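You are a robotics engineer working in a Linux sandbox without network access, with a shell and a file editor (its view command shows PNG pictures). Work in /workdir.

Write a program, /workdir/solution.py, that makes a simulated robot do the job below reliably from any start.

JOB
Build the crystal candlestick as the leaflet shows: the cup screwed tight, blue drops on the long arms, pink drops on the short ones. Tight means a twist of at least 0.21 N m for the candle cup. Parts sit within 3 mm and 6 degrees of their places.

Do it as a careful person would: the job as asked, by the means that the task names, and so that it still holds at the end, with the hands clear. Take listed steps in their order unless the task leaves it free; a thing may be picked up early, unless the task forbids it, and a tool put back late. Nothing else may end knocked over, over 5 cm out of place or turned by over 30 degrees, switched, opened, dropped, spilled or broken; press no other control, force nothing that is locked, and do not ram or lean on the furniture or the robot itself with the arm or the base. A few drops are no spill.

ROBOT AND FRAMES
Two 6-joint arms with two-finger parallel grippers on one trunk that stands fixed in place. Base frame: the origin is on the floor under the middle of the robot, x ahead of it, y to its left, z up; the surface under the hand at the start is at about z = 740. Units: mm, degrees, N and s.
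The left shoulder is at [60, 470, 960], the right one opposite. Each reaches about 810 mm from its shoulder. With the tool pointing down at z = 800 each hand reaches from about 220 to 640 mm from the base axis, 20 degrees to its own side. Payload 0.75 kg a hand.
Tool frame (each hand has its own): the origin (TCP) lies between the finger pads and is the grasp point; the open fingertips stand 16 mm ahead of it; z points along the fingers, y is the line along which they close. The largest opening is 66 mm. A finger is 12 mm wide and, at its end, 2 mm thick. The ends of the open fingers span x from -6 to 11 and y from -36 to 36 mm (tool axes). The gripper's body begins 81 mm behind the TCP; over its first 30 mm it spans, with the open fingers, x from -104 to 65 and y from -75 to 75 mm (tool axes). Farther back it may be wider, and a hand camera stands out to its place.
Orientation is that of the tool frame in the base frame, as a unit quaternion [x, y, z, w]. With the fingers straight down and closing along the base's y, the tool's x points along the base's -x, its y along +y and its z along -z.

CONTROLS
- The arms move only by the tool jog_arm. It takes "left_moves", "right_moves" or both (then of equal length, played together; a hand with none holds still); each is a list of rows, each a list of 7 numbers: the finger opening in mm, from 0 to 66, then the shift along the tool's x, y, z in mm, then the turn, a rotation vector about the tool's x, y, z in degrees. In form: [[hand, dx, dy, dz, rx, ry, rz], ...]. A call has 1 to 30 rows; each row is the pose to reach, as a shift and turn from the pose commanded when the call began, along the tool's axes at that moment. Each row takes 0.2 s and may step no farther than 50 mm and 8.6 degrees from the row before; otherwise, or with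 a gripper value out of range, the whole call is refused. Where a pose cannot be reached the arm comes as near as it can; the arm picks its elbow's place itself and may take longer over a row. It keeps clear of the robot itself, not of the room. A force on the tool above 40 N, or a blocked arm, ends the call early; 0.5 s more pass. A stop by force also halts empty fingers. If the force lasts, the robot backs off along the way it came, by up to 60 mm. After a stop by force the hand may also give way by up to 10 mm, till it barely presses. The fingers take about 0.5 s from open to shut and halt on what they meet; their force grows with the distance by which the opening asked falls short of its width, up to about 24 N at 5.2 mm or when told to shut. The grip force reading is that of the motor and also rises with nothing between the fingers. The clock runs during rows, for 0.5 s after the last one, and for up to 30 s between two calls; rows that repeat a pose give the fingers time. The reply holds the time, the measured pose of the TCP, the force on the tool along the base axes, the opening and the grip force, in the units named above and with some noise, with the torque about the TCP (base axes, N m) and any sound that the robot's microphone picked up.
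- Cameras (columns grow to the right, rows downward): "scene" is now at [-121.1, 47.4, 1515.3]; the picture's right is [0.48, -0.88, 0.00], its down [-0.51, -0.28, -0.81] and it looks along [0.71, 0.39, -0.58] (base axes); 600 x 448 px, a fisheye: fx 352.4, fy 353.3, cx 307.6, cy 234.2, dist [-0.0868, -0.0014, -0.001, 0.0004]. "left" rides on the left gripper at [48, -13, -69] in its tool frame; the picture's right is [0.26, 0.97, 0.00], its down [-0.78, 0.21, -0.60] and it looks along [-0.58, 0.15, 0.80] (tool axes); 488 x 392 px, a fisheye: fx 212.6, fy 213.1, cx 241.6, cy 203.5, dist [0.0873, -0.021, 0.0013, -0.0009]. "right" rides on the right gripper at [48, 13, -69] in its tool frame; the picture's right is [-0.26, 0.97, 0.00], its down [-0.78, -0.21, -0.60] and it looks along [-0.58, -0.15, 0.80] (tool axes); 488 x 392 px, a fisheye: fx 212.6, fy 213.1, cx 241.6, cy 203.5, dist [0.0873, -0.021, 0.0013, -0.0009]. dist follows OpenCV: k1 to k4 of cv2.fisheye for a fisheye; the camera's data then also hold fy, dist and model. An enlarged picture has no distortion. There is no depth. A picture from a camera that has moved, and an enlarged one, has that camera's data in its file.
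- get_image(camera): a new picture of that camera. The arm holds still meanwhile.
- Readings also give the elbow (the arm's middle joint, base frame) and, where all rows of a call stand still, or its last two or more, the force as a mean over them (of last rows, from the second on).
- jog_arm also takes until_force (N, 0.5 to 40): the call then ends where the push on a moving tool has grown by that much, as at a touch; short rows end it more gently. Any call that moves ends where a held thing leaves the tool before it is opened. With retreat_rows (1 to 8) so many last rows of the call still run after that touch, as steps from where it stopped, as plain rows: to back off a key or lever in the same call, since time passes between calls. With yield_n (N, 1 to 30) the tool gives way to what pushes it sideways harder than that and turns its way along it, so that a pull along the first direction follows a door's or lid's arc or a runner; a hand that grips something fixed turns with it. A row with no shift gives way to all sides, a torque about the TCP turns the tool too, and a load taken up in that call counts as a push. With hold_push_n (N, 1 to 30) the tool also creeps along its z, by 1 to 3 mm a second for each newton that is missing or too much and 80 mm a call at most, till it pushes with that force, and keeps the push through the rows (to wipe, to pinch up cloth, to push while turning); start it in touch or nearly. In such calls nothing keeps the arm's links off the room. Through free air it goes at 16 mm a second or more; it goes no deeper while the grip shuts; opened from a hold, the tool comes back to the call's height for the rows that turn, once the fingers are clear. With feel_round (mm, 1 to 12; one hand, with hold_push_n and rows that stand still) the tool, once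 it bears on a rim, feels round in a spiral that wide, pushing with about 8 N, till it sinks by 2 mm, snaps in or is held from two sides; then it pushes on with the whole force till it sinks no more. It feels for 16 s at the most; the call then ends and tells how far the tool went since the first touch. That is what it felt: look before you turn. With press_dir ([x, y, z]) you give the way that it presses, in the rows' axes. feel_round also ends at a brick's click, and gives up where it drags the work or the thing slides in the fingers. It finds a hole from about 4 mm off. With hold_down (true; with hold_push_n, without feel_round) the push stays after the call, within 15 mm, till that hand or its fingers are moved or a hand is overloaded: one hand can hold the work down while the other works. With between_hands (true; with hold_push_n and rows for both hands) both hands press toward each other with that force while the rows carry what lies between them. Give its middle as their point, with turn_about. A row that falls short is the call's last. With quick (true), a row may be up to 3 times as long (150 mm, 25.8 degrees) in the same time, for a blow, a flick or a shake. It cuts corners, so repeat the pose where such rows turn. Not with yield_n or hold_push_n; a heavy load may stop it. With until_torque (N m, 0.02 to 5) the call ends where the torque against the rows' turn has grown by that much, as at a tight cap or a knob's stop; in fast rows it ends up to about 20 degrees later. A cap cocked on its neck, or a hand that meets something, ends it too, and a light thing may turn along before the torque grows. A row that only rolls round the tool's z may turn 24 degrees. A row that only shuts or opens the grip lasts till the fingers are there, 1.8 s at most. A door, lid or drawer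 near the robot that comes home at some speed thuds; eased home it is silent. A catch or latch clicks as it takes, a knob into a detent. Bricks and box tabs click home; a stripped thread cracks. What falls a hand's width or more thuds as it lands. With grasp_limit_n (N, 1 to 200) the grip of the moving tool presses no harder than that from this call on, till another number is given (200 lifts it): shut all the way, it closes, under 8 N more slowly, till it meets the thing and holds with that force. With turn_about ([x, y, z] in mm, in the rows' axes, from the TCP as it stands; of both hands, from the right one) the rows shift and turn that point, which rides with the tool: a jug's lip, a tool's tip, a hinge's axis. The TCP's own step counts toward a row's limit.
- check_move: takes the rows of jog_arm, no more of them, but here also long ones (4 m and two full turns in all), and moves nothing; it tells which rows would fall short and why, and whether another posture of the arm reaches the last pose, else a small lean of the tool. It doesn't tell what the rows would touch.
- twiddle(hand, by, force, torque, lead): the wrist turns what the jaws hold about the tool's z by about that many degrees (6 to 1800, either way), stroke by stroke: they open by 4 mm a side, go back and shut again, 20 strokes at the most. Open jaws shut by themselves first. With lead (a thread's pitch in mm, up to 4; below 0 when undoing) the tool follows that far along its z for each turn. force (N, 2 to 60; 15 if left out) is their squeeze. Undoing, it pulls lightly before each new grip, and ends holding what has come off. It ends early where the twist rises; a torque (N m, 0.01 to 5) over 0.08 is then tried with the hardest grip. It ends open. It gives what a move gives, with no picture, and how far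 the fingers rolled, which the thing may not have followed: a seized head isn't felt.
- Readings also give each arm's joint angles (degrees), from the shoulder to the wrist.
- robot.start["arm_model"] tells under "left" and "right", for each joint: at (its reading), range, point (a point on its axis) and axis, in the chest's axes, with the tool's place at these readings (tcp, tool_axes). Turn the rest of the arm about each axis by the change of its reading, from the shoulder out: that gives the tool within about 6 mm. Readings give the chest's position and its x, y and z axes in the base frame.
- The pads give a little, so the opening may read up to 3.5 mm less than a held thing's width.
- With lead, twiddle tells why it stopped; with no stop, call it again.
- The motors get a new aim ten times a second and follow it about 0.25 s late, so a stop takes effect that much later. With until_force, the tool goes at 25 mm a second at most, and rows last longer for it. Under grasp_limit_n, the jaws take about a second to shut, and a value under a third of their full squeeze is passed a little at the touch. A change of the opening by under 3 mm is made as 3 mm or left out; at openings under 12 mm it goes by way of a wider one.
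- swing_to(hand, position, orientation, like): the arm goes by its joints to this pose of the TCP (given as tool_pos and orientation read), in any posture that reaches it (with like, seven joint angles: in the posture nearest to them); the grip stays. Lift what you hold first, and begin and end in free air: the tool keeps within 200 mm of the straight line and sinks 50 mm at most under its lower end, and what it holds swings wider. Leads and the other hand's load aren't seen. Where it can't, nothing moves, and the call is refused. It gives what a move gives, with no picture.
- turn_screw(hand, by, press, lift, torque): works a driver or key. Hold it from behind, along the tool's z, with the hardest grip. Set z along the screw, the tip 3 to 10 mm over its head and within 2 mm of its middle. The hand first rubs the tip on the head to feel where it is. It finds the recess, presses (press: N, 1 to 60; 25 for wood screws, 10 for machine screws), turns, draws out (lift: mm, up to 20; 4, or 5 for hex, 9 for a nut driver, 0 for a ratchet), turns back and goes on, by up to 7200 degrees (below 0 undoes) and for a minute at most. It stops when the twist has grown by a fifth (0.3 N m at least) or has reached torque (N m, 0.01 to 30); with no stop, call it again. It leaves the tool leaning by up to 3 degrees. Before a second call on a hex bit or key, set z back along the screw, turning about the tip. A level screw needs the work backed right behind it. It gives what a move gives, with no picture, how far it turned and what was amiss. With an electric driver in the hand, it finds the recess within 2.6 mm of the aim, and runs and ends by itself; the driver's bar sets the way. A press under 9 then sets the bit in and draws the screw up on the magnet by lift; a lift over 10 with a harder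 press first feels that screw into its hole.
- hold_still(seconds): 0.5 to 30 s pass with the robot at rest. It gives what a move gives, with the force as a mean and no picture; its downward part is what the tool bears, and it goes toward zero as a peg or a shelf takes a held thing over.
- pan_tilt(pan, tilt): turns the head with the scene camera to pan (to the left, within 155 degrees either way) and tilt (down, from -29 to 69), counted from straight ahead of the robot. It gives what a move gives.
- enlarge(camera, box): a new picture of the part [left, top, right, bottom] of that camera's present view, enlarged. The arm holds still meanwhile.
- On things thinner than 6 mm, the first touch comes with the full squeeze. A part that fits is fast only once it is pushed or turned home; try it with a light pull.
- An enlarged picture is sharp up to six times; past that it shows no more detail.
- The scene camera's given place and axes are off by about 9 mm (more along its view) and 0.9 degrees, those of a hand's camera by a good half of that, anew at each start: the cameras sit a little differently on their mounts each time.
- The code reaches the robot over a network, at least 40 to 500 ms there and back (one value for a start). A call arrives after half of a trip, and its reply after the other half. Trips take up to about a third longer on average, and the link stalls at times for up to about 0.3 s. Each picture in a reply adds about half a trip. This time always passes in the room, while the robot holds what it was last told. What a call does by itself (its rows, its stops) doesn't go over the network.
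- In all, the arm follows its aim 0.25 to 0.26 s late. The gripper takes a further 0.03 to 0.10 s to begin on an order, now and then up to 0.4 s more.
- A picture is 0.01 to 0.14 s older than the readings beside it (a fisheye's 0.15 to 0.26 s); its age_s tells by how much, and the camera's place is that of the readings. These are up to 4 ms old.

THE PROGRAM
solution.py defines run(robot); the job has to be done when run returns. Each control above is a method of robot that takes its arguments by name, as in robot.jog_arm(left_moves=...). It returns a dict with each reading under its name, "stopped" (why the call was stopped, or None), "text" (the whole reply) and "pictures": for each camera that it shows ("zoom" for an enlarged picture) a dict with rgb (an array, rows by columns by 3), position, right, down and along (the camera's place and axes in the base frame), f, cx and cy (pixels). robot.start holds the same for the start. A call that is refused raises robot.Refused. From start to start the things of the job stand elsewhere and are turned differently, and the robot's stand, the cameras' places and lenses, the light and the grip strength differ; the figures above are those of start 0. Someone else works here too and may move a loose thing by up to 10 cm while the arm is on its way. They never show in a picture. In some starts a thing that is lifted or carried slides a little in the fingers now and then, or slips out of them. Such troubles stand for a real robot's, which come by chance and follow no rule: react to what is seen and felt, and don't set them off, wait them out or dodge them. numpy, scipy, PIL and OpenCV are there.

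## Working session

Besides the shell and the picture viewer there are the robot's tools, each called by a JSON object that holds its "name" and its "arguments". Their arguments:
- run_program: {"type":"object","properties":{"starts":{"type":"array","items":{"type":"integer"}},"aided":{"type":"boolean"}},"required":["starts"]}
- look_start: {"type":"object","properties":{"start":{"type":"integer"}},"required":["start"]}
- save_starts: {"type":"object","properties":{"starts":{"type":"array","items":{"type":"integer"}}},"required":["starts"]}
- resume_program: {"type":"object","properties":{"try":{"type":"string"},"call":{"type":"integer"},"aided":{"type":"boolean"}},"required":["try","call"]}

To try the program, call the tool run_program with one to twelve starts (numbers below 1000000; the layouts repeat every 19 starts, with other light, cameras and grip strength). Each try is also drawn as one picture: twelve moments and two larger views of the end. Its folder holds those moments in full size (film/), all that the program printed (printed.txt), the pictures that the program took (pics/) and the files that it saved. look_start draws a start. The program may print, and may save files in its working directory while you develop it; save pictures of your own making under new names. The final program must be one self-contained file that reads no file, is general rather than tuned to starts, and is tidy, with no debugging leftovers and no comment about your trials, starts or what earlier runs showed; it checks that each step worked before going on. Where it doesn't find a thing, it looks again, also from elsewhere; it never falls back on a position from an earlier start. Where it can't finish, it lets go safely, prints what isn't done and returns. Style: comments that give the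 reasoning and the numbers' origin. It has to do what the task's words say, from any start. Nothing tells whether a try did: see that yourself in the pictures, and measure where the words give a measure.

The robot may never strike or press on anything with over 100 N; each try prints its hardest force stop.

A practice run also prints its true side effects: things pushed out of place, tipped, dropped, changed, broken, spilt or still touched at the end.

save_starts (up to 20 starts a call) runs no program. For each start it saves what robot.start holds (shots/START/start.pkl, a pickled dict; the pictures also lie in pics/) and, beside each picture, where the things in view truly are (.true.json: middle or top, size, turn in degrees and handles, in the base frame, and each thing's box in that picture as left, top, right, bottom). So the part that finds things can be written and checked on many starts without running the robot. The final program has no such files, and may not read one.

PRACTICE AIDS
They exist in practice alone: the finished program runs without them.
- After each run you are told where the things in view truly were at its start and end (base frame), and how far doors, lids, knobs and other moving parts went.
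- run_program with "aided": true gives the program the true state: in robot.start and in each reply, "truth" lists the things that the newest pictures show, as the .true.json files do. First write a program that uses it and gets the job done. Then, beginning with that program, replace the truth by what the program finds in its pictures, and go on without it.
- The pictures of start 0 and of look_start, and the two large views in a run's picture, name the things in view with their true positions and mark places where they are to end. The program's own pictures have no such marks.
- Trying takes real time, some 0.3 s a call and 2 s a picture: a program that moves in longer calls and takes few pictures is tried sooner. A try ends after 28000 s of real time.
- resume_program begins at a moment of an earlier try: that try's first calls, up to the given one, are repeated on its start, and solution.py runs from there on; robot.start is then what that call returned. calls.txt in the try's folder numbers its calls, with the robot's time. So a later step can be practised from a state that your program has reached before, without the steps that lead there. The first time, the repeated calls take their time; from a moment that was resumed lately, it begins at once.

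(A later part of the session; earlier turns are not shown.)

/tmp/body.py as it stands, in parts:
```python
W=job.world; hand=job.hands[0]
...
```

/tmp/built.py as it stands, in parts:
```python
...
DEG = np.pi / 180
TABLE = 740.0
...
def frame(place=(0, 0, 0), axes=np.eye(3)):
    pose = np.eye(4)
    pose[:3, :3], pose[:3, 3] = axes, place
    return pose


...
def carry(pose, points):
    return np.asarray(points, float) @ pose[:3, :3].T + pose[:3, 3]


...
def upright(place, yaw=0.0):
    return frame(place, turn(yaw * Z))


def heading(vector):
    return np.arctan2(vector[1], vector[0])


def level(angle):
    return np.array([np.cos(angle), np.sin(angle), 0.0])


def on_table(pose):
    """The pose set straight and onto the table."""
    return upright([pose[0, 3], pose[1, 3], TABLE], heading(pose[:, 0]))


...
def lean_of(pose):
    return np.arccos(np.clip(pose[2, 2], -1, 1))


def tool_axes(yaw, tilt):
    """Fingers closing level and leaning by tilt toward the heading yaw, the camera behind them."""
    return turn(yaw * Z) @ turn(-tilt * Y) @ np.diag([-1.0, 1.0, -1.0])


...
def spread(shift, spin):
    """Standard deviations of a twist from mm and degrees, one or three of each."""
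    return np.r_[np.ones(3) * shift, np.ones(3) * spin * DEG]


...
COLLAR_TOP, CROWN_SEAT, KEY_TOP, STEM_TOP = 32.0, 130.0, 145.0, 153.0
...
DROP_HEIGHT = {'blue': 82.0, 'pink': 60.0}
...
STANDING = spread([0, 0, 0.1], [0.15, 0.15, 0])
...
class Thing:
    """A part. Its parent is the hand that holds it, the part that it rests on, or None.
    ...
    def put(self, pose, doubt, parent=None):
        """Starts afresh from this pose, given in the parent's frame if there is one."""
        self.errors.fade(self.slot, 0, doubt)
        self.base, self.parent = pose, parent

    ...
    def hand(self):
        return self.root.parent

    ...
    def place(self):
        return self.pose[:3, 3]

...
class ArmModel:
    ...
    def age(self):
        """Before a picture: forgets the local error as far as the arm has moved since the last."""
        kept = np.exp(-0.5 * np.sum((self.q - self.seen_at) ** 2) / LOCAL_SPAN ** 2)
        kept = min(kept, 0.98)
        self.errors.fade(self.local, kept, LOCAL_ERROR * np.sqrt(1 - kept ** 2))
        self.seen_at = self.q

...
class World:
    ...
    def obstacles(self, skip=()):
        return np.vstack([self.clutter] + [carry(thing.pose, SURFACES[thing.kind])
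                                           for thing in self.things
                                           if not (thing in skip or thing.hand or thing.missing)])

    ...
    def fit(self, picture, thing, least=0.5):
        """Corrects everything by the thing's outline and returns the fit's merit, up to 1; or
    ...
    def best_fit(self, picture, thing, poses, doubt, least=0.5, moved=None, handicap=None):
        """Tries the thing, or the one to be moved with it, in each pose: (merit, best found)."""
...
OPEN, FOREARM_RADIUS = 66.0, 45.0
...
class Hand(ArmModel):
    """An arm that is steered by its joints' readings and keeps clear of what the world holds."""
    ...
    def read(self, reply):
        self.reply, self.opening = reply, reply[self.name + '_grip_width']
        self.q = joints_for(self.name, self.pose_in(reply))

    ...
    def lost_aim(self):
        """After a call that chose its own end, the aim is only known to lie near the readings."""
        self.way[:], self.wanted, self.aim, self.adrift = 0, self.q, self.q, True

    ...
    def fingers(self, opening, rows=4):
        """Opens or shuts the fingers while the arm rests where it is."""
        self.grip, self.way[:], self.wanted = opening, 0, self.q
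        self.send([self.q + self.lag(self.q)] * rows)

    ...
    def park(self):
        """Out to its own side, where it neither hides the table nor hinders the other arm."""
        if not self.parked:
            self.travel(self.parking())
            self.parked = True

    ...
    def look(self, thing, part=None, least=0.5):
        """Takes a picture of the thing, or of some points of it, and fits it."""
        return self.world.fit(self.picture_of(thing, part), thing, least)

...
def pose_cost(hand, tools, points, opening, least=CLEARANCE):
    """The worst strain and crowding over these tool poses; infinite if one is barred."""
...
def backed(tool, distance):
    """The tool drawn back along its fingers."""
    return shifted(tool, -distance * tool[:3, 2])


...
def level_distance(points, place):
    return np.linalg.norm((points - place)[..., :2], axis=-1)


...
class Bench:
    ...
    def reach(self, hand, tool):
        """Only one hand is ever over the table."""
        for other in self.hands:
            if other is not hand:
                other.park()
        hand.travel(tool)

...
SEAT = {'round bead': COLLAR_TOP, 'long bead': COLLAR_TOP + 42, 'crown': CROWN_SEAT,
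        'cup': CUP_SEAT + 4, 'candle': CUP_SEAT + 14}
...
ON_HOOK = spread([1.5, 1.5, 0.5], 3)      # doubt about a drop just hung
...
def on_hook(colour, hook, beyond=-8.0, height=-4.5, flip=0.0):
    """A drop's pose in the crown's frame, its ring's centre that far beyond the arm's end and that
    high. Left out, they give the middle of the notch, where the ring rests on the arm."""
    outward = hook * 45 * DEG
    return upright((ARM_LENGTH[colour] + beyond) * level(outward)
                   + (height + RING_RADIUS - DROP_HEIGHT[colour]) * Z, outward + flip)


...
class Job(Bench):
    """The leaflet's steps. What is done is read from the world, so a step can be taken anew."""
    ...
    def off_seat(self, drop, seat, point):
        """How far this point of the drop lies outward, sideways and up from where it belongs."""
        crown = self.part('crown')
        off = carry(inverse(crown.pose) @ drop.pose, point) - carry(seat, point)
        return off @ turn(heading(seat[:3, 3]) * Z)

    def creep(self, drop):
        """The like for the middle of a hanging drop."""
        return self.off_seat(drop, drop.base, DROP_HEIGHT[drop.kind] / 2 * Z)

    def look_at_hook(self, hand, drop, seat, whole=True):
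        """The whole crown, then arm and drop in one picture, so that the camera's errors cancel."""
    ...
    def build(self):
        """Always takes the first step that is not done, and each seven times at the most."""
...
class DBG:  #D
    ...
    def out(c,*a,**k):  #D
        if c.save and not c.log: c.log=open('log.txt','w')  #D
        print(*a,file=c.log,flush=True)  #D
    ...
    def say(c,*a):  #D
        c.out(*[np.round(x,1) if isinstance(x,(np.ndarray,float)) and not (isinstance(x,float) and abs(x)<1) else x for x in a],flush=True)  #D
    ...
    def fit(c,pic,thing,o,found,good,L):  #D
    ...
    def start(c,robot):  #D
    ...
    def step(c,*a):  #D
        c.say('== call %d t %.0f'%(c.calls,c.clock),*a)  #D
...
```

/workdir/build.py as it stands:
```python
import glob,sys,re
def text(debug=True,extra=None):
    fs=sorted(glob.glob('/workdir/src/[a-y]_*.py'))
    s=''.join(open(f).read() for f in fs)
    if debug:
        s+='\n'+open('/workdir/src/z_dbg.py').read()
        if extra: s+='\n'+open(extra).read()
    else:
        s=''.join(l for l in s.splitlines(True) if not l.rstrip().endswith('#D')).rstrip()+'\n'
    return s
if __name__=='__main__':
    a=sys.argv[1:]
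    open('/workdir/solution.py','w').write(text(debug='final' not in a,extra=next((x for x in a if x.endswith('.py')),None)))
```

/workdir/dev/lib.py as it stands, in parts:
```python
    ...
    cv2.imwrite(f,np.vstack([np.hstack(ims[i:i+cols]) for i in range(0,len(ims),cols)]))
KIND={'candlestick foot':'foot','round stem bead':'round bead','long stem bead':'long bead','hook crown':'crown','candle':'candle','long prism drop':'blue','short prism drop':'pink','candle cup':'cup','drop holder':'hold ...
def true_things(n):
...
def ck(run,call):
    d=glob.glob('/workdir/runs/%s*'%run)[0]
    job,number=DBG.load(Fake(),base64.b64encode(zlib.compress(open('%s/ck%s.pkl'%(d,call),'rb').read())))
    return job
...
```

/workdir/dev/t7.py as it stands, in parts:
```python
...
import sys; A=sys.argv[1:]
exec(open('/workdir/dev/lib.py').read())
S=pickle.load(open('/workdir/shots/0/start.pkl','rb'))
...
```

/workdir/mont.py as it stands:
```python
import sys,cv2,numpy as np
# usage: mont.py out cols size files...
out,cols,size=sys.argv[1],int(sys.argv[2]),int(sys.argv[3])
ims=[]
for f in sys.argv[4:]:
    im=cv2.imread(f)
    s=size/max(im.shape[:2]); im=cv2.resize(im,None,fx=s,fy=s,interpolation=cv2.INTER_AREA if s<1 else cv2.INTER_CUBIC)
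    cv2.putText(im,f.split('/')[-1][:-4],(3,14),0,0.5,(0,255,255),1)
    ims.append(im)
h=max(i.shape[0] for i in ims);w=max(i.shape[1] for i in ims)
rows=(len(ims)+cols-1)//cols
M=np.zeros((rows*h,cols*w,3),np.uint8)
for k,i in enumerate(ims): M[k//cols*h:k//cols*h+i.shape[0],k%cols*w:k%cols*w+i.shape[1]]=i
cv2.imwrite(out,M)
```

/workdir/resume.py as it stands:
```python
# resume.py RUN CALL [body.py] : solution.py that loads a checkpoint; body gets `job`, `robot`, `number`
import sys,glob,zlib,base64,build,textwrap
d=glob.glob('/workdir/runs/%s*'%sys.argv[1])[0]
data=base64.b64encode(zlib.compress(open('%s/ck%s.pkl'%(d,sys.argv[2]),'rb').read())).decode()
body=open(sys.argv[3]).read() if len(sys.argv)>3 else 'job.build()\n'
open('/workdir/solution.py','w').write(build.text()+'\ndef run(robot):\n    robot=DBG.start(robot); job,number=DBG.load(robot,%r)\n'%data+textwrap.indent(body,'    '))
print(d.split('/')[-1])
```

{"name": "resume_program", "arguments": {"try": "034_start40", "call": 57}}

```text
start 40: the program ran to its end; ended at 121 s after 10 calls; force stops 0; side effects: none; picture: runs/036_start40/film.png
truly, at the start (base frame, mm): candlestick foot middle [331.0, 77.0, 817.0], turned -104.0 degrees; round stem bead middle [207.0, 259.0, 761.0], turned 124.0 degrees; long stem bead middle [465.0, 127.0, 768.0], turned -99.0 degrees; hook crown middle [416.0, 412.0, 748.0], turned 162.0 degrees; candle middle [504.0, -12.0, 775.0], turned -14.0 degrees; long prism drop middle [286.0, -47.0, 789.0], turned 3.0 degrees; long prism drop middle [332.0, -45.0, 789.0], turned 3.0 degrees; long prism drop middle [378.0, -43.0, 789.0], turned 3.0 degrees; long prism drop middle [424.0, -40.0, 789.0], turned 3.0 degrees; short prism drop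 middle [312.0, -143.0, 778.0], turned -13.0 degrees; short prism drop middle [357.0, -153.0, 778.0], turned -13.0 degrees; short prism drop middle [401.0, -164.0, 778.0], turned -13.0 degrees; short prism drop middle [446.0, -175.0, 778.0], turned -13.0 degrees; candle cup middle [415.0, 203.0, 755.0], turned -48.0 degrees; drop holder middle [355.0, -44.0, 753.0], turned -87.0 degrees; drop holder middle [379.0, -159.0, 753.0], turned -103.0 degrees
truly, at the end (base frame, mm): candlestick foot middle [331.0, 77.0, 817.0], turned -104.0 degrees; round stem bead middle [207.0, 259.0, 761.0], turned 124.0 degrees; long stem bead middle [465.0, 127.0, 768.0], turned -99.0 degrees; hook crown middle [416.0, 412.0, 748.0], turned 162.0 degrees; candle middle [504.0, -12.0, 775.0], turned -14.0 degrees; long prism drop middle [286.0, -47.0, 789.0], turned 3.0 degrees; long prism drop middle [332.0, -45.0, 789.0], turned 3.0 degrees; long prism drop middle [378.0, -43.0, 789.0], turned 3.0 degrees; long prism drop middle [424.0, -40.0, 789.0], turned 3.0 degrees; short prism drop middle [312.0, -143.0, 778.0], turned -13.0 degrees; short prism drop middle [357.0, -153.0, 778.0], turned -13.0 degrees; short prism drop middle [401.0, -164.0, 778.0], turned -13.0 degrees; short prism drop middle [446.0, -175.0, 778.0], turned -13.0 degrees; candle cup middle [415.0, 203.0, 755.0], turned -48.0 degrees; sample sign middle [600.0, 418.0, 757.0], turned -84.0 degrees
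```

```bash
cd /workdir && cat runs/036_start40/log.txt; ls runs/036_start40/pics/*.png runs/036_start40/ck*; python3 mont.py /tmp/a.png 3 440 runs/036_start40/pics/*zoom.png
```

```text
skip 0 50
== call 60 t 106 MARK shot None
== call 62 t 111 MARK shot None
== call 64 t 114 MARK shot None
== call 66 t 117 MARK shot None
skip 0 65
runs/036_start40/ck60.pkl
runs/036_start40/ck62.pkl
runs/036_start40/ck64.pkl
runs/036_start40/ck66.pkl
runs/036_start40/pics/072_zoom.png
runs/036_start40/pics/076_zoom.png
runs/036_start40/pics/078_zoom.png
runs/036_start40/pics/081_zoom.png
runs/036_start40/pics/083_zoom.png
```

View /tmp/a.png

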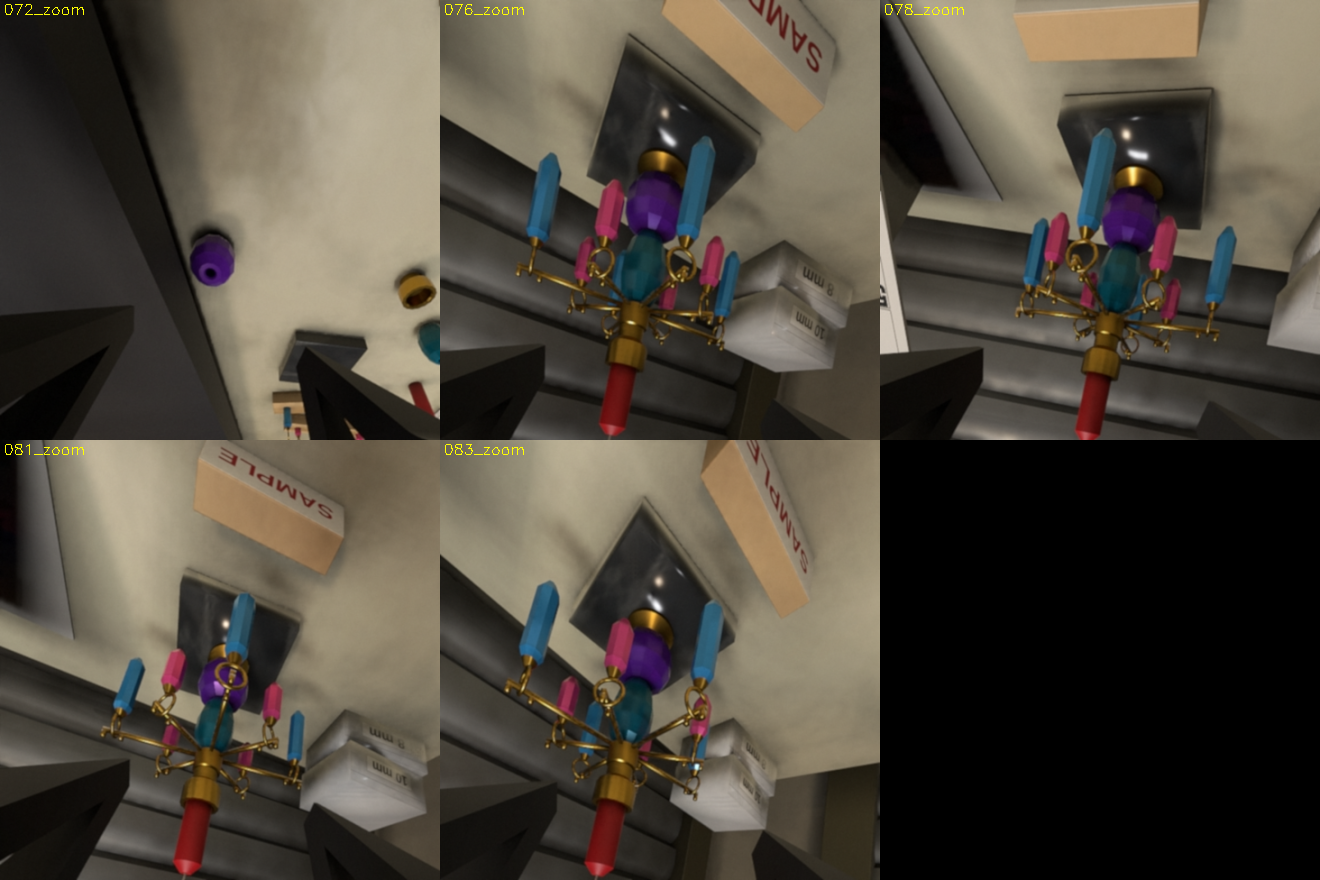

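```bash
cd /workdir && cat > /tmp/q.py <<'E'
exec(open('/workdir/dev/lib.py').read())
qs=[ck('036_start40',c).hands[0].q for c in (60,62,64,66)]
J=ck('036_start40',66); W=J.world; h=J.hands[0]; DBG.quiet=True
foot=Thing(W.errors,'foot',upright([685,425,TABLE]),STANDING)
crown=Thing(W.errors,'crown',upright(CROWN_SEAT*Z),spread(.2,.3),foot)
parts=[Thing(W.errors,k,upright((SEAT[k]-4*(k=='cup'))*Z),spread(.3,.3),foot) for k in ('round bead','long bead','cup','candle')]
drops=[Thing(W.errors,'pink' if k%2 else 'blue',on_hook('pink' if k%2 else 'blue',k),spread([2.5,2.5,.5],1),crown) for k in range(8)]
W.things+=[foot,crown]+parts+drops
h.q=qs[2]; p=J.shots[2]
m,pose=W.best_fit(p,crown,[upright([x,y,TABLE],a*DEG) for x in (670,690,710) for y in (410,430) for a in (-10,5)],STANDING+spread([12,12,0],[0,0,8]),0.4,foot); print(m,pose[:3,3],heading(pose[:,0])/DEG)
foot.put(on_table(pose),STANDING+spread([4,4,0],[0,0,3]))
DBG.ims.clear()
for k in (2,0,1,3):
    h.q=qs[k]; h.age(); p=J.shots[k]
    print(k,round(W.fit(p,crown,.4),2),[round(W.fit(p,t),2) for t in parts+drops])
for d in drops:
    print(d.kind,np.hypot(*carry(d.own,DROP_HEIGHT[d.kind]/2*Z)[:2]).round(1),np.hypot(*carry(d.own,d.pivot)[:2]).round(1),(carry(d.own,d.pivot)[2]).round(1),(lean_of(d.pose)/DEG).round(1), np.sqrt(np.diag(W.errors.cov)[d.slot][:2]).round(1))
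E
python3 /tmp/q.py
```

```text
0.6927164596933216 [705.96 426.71 740.  ] 7.883610004630635
2 0.69 [np.float64(0.88), np.float64(0.86), np.float64(0.87), np.float64(0.69), 0.0, np.float64(0.46), np.float64(0.87), np.float64(0.77), np.float64(0.9), np.float64(0.72), np.float64(0.87), np.float64(0.63)]
0 0.73 [np.float64(0.93), np.float64(0.72), np.float64(0.84), np.float64(0.98), np.float64(0.63), np.float64(0.62), np.float64(0.78), np.float64(0.82), np.float64(0.93), np.float64(0.83), np.float64(0.9), np.float64(0.77)]
1 0.72 [np.float64(0.91), np.float64(0.94), np.float64(1.0), np.float64(0.94), np.float64(0.46), np.float64(0.79), np.float64(0.92), np.float64(0.82), np.float64(0.9), np.float64(0.76), np.float64(0.88), np.float64(0.59)]
3 0.7 [0.0, np.float64(0.81), np.float64(0.94), np.float64(0.99), np.float64(0.76), np.float64(0.76), np.float64(0.35), np.float64(0.64), np.float64(0.89), np.float64(0.79), np.float64(0.9), np.float64(0.77)]
blue 75.5 76.0 -4.3 0.9 [0.6 0.3]
pink 53.6 53.7 -4.4 0.5 [0.4 0.2]
blue 75.5 75.5 -4.1 0.7 [0.4 0.3]
pink 53.4 53.4 -4.4 0.3 [0.3 0.2]
blue 75.0 74.9 -4.5 0.2 [0.3 0.2]
pink 53.4 53.3 -4.4 0.5 [0.3 0.2]
blue 75.5 75.6 -4.1 0.6 [0.4 0.2]
pink 53.8 53.8 -4.4 0.1 [0.5 0.2]
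```

```bash
cd /workdir && grep -h "inspected" runs/035_start60/log.txt | head -3; python3 - <<'E'
import glob,re,numpy as np
for tag in ('inspected','released'):
  R={'blue':[],'pink':[], 'x':[]}
  for f in glob.glob('/workdir/runs/03[0245]*/log.txt'):
    for l in open(f):
        if tag in l and 'r-L' in l:
            v=[np.array(x.split(),float) for x in re.findall(r'\[(.*?)\]',l)]
            t=float(l.split('r-L')[1].split()[0])+8
            k=l.split()[1] if tag=='inspected' else 'x'
            R[k].append((v[1 if tag=='inspected' else 0][0],t))
  for k,r in R.items():
    if r:
        r=np.array(r); print(tag,k,len(r),'measured mean %.2f sd %.2f; true mean %.2f sd %.2f; meas-true %.2f sd %.2f'%(r[:,0].mean(),r[:,0].std(),r[:,1].mean(),r[:,1].std(),(r[:,0]-r[:,1]).mean(),(r[:,0]-r[:,1]).std()), 'range',r[:,0].min(),r[:,0].max())
E
```

```text
   inspected blue True [-0.3  0.1  0.1] [-0.2  0.8  0.1] 1.2 TRUE r-L -8.9 off -0.1 ringz -5.0 yaw -1 tilt 1/0
   inspected blue True [-0.6  0.3 -0.1] [-1.   1.1 -0.1] 1.6 TRUE r-L -8.9 off -0.1 ringz -5.0 yaw -1 tilt 2/0
   inspected blue True [-0.3  0.3  0.1] [-0.3  0.7  0.1] 0.8797787084513637 TRUE r-L -8.9 off -0.1 ringz -5.0 yaw -1 tilt 1/0
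inspected blue 152 measured mean -0.13 sd 0.97; true mean -0.45 sd 1.05; meas-true 0.31 sd 0.40 range -3.0 2.2
inspected pink 152 measured mean 0.46 sd 0.67; true mean 0.17 sd 0.73; meas-true 0.29 sd 0.40 range -1.3 1.8
released x 322 measured mean 0.18 sd 0.82; true mean -0.05 sd 0.95; meas-true 0.23 sd 0.40 range -2.8 2.4
```

```bash
cd /workdir && cat > /tmp/body.py <<'E'
W=job.world; hand=job.hands[0]; clutter=W.obstacles()
foot=Thing(W.errors,'foot',upright([706,426.7,TABLE],7.9*DEG),STANDING+spread([4,4,0],[0,0,3]))
crown=Thing(W.errors,'crown',upright(CROWN_SEAT*Z),spread(.2,.3),foot)
parts=[Thing(W.errors,k,upright((SEAT[k]-4*(k=='cup'))*Z),spread(.3,.3),foot) for k in ('round bead','long bead','cup','candle')]
drops=[Thing(W.errors,'pink' if k%2 else 'blue',on_hook('pink' if k%2 else 'blue',k),ON_HOOK,crown) for k in range(8)]
W.things=[foot,crown]+parts+drops+W.things; W.clutter=W.clutter[abs(W.clutter[:,1])<250]
n=0
for yaw,tilt,d in ((25,55,150),(-15,50,150),(10,35,110),(40,45,120),(0,30,90),(-30,35,110),(0,20,100)):
    tool=backed(frame([685,425,880],tool_axes(yaw*DEG,tilt*DEG)),d)
    if np.isinf(pose_cost(hand,[tool],W.obstacles(),OPEN,(20,20,3))): DBG.say('skip',yaw,tilt); continue
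    job.reach(hand,tool); hand.look(crown)
    for dr in drops:
        dr.put(dr.base,ON_HOOK,crown)
        if job.look_at_hook(hand,dr,dr.base,False):
            sd=np.sqrt(level(heading(dr.base[:3,3]))[:2]@W.errors.cov[dr.slot,dr.slot][:2,:2]@level(heading(dr.base[:3,3]))[:2])
            DBG.out('SAMPLE',yaw,tilt,dr.kind,round(heading(dr.base[:3,3])/DEG),job.creep(dr).round(2),job.off_seat(dr,dr.base,dr.pivot).round(2),'sd %.2f'%sd)
hand.park()
E
python3 resume.py 034_start40 57 /tmp/body.py
```

```text
034_start40
```

{"name": "resume_program", "arguments": {"try": "034_start40", "call": 57}}

```text
start 40: the program ran to its end; ended at 153 s after 72 calls; force stops 0; side effects: none; picture: runs/037_start40/film.png
truly, at the start (base frame, mm): candlestick foot middle [331.0, 77.0, 817.0], turned -104.0 degrees; round stem bead middle [207.0, 259.0, 761.0], turned 124.0 degrees; long stem bead middle [465.0, 127.0, 768.0], turned -99.0 degrees; hook crown middle [416.0, 412.0, 748.0], turned 162.0 degrees; candle middle [504.0, -12.0, 775.0], turned -14.0 degrees; long prism drop middle [286.0, -47.0, 789.0], turned 3.0 degrees; long prism drop middle [332.0, -45.0, 789.0], turned 3.0 degrees; long prism drop middle [378.0, -43.0, 789.0], turned 3.0 degrees; long prism drop middle [424.0, -40.0, 789.0], turned 3.0 degrees; short prism drop middle [312.0, -143.0, 778.0], turned -13.0 degrees; short prism drop middle [357.0, -153.0, 778.0], turned -13.0 degrees; short prism drop middle [401.0, -164.0, 778.0], turned -13.0 degrees; short prism drop middle [446.0, -175.0, 778.0], turned -13.0 degrees; candle cup middle [415.0, 203.0, 755.0], turned -48.0 degrees; drop holder middle [355.0, -44.0, 753.0], turned -87.0 degrees; drop holder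 middle [379.0, -159.0, 753.0], turned -103.0 degrees
truly, at the end (base frame, mm): candlestick foot middle [331.0, 77.0, 817.0], turned -104.0 degrees; round stem bead middle [207.0, 259.0, 761.0], turned 124.0 degrees; long stem bead middle [465.0, 127.0, 768.0], turned -99.0 degrees; hook crown middle [416.0, 412.0, 748.0], turned 162.0 degrees; candle middle [504.0, -12.0, 775.0], turned -14.0 degrees; long prism drop middle [286.0, -47.0, 789.0], turned 3.0 degrees; long prism drop middle [332.0, -45.0, 789.0], turned 3.0 degrees; long prism drop middle [378.0, -43.0, 789.0], turned 3.0 degrees; long prism drop middle [424.0, -40.0, 789.0], turned 3.0 degrees; short prism drop middle [312.0, -143.0, 778.0], turned -13.0 degrees; short prism drop middle [357.0, -153.0, 778.0], turned -13.0 degrees; short prism drop middle [401.0, -164.0, 778.0], turned -13.0 degrees; short prism drop middle [446.0, -175.0, 778.0], turned -13.0 degrees; candle cup middle [415.0, 203.0, 755.0], turned -48.0 degrees; sample sign middle [600.0, 418.0, 757.0], turned -84.0 degrees
```

```bash
cd /workdir && grep "SAMPLE\|skip" runs/037_start40/log.txt | awk '{gsub(/[\[\]]/," "); if($1=="skip"||$NF<0.55) print}' | sed 's/  */ /g' | sort -k4,4 -k5,5n | cut -c1-90; ls runs/037_start40/pics/*zoom.png | wc -l;  python3 mont.py /tmp/a.png 3 440 $(ls runs/037_start40/f*.jpg | sed -n '6p;7p;14p;15p;16p;17p')
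```

```text
SAMPLE -15 50 blue -90 0.03 0.16 0.06 0.13 0.31 0.06 sd 0.52
SAMPLE -30 35 blue -90 -0.26 0.26 0.01 -0.01 0.29 0.01 sd 0.53
SAMPLE 0 20 blue -90 0.12 -0.32 -0.02 0.35 0.11 -0.02 sd 0.32
SAMPLE 0 30 blue -90 0.08 0.22 0.03 0.23 0.46 0.02 sd 0.35
SAMPLE 10 35 blue -90 0.09 0.21 0.02 0.15 0.26 0.02 sd 0.29
SAMPLE 25 55 blue -90 -0.06 -0.14 0.01 -0.08 0.11 0.01 sd 0.24
SAMPLE 40 45 blue -90 0.01 0.27 0.06 -0.07 0.61 0.06 sd 0.23
SAMPLE -15 50 blue 90 -0.08 -0. 0.04 -0.1 -0.35 0.04 sd 0.23
SAMPLE -30 35 blue 90 0.16 -0.2 0.03 -0.01 -0.46 0.02 sd 0.22
SAMPLE 0 20 blue 90 -0.14 0.08 -0.02 0.04 -0.23 -0.02 sd 0.29
SAMPLE 0 30 blue 90 0.06 -0.25 0.03 0.15 -0.45 0.02 sd 0.31
SAMPLE 10 35 blue 90 0.15 -0.14 0.05 0.37 -0.63 0.05 sd 0.36
SAMPLE -15 50 blue 180 -0.15 0.06 0.05 -0.53 0.23 0.05 sd 0.52
SAMPLE -30 35 blue 180 -0.09 -0.12 -0. -0.22 0.18 -0.01 sd 0.30
SAMPLE 0 20 blue 180 0.08 0.01 -0. 0.18 -0.05 -0. sd 0.25
SAMPLE 0 30 blue 180 -0.08 0.06 0. 0.05 0.07 0. sd 0.32
SAMPLE 10 35 blue 180 0.03 0.03 -0. 0.1 0.04 -0. sd 0.37
SAMPLE 40 45 blue 180 -0.02 -0.04 -0.01 0.04 -0.09 -0.01 sd 0.38
SAMPLE -15 50 pink -135 -0.1 0.13 0.04 -0.13 0.35 0.04 sd 0.25
SAMPLE -30 35 pink -135 -0.21 -0.02 -0. -0.12 0.19 -0.01 sd 0.19
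SAMPLE 0 20 pink -135 0.16 -0.16 -0.02 0.13 -0.05 -0.02 sd 0.20
SAMPLE 0 30 pink -135 -0.1 0.03 -0.01 -0.06 0.15 -0.01 sd 0.23
SAMPLE 10 35 pink -135 0.02 -0. -0.01 -0.01 0.17 -0.01 sd 0.30
SAMPLE 40 45 pink -135 0.03 -0.08 -0. -0.09 -0.06 -0. sd 0.49
SAMPLE 0 20 pink -45 -0.12 -0.03 -0.02 -0.1 -0.03 -0.02 sd 0.45
SAMPLE 10 35 pink -45 0.31 0.09 0.07 0.49 0.22 0.07 sd 0.54
SAMPLE 40 45 pink -45 0.17 0.04 0.06 0.27 0.32 0.06 sd 0.39
SAMPLE -15 50 pink 45 0.03 -0. 0.02 0.08 -0.05 0.02 sd 0.53
SAMPLE -30 35 pink 45 0.21 -0.12 0.03 0.23 -0.24 0.03 sd 0.36
SAMPLE 0 20 pink 45 0.07 -0.13 0. 0.2 -0.11 0. sd 0.43
SAMPLE 0 30 pink 45 0.35 -0.12 0.06 0.45 -0.26 0.06 sd 0.54
SAMPLE -15 50 pink 135 0.02 0.01 0.01 -0.18 -0.14 0.01 sd 0.54
SAMPLE -30 35 pink 135 -0. -0.03 0. -0.11 0.02 0. sd 0.39
SAMPLE 0 20 pink 135 0.08 0.29 -0.04 0.06 0.11 -0.04 sd 0.21
SAMPLE 0 30 pink 135 -0.22 0.04 -0.02 -0.25 -0.14 -0.02 sd 0.26
SAMPLE 10 35 pink 135 -0. -0.05 0. -0.04 -0.17 0. sd 0.25
SAMPLE 25 55 pink 135 0.23 -0.21 0.06 0.19 -0.43 0.06 sd 0.29
SAMPLE 40 45 pink 135 -0.06 0.04 -0. -0.07 -0.11 -0. sd 0.19
64
```

```bash
cd /workdir && cat dev/x_drop.py; for r in 035_start67 035_start69 032_start45 028_start0; do grep -B3 -A1 "left the tool" runs/$r/calls.txt | cut -c1-200 | head -5; done; sed -n 222,226p runs/035_start67/calls.txt | cut -c1-300
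```

```text
# dev only: lets each kind fall once, to exercise the recovery
_travel=Hand.travel; FALL={}
def travel(self,tool):
    t=self.held
    if t and FALL.get(t.kind):
        h,tilt=FALL[t.kind].pop(0); DBG.step('SABOTAGE',t.kind,h,tilt)
        T=shifted(self.tool,h*Z)
        if tilt: T=T@frame(axes=turn(tilt*DEG*X))
        try: self.move(T)
        except Setback: pass
        self.held=None; self.fingers(min(66,self.opening+8),2); self.fingers(0,3); self.held=t
        DBG.raw.get_image(camera='scene'); DBG.raw.get_image(camera=self.name)
        DBG.say('   FELL',[(u['centre'],u['yaw'],u['tilt']) for u in DBG.truth or [] if DBG.KIND.get(u['name'])==t.kind and (t.kind not in DROP_HEIGHT or u['tilt']>5)])
        self.fingers(0,1)
    _travel(self,tool)
Hand.travel=travel
def run(robot):
    g=np.random.default_rng(int(abs(robot.start['left_tool_pos'][0])*10)); robot=DBG.start(robot)
    for k in KINDS: FALL[k]=[(int(g.uniform(10,110)),int(g.choice([0,0,15,-15])))]
    Job(robot).build()
KINDS=['round bead','long bead','crown','cup','blue','pink','candle']
222 385.6 s enlarge
223 387.3 s jog_arm
224 389.2 s jog_arm
225 391.8 s jog_arm
226 393.2 s jog_arm
```

```bash
cd /workdir && cat > dev/x_drop2.py <<'E'
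# dev only: lets parts fall at a random point of a carry; ends once the cup is on
_travel,_send=Hand.travel,Hand.send; FALL={}; ON=[False]
def travel(self,tool):
    ON[0]=True
    try: _travel(self,tool)
    finally: ON[0]=False
def send(self,aims,**o):
    t=self.held
    if ON[0] and t and FALL.get(t.kind) and len(aims)>6 and not t.lies and self.seat[1] is not None and self.seat[1].kind=='foot':
        ON[0]=False; k=max(2,int(FALL[t.kind].pop(0)*(len(aims)-3)))
        _send(self,aims[:k]); self.lost_aim(); DBG.step('SABOTAGE',t.kind,k,len(aims),t.place.round(),'stem',level_distance(t.place,self.seat[1].place))
        self.held=None; self.fingers(min(66,self.opening+8),2); self.fingers(0,3); self.held=t
        DBG.raw.get_image(camera='scene'); DBG.raw.get_image(camera=self.name)
        DBG.say('   FELL',[(u['centre'],u['yaw'],u['tilt'],round(level_distance(np.array(u['centre']),self.seat[1].place))) for u in DBG.truth or [] if DBG.KIND.get(u['name'])==t.kind])
        self.fingers(0,1)
    return _send(self,aims,**o)
Hand.travel,Hand.send=travel,send
_steps=Job.steps
Job.steps=lambda s:(x for x in _steps(s) if x[0].split()[0] in('find','stand','put','take') and 'candle' not in x[0])
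def run(robot):
    g=np.random.default_rng(int(abs(robot.start['left_tool_pos'][0])*10)); robot=DBG.start(robot)
    for k,n in (('round bead',1),('long bead',1),('crown',1),('cup',2)): FALL[k]=list(g.uniform(0,1,n))
    Job(robot).build()
E
python3 build.py dev/x_drop2.py
```

```text
(no output)
```

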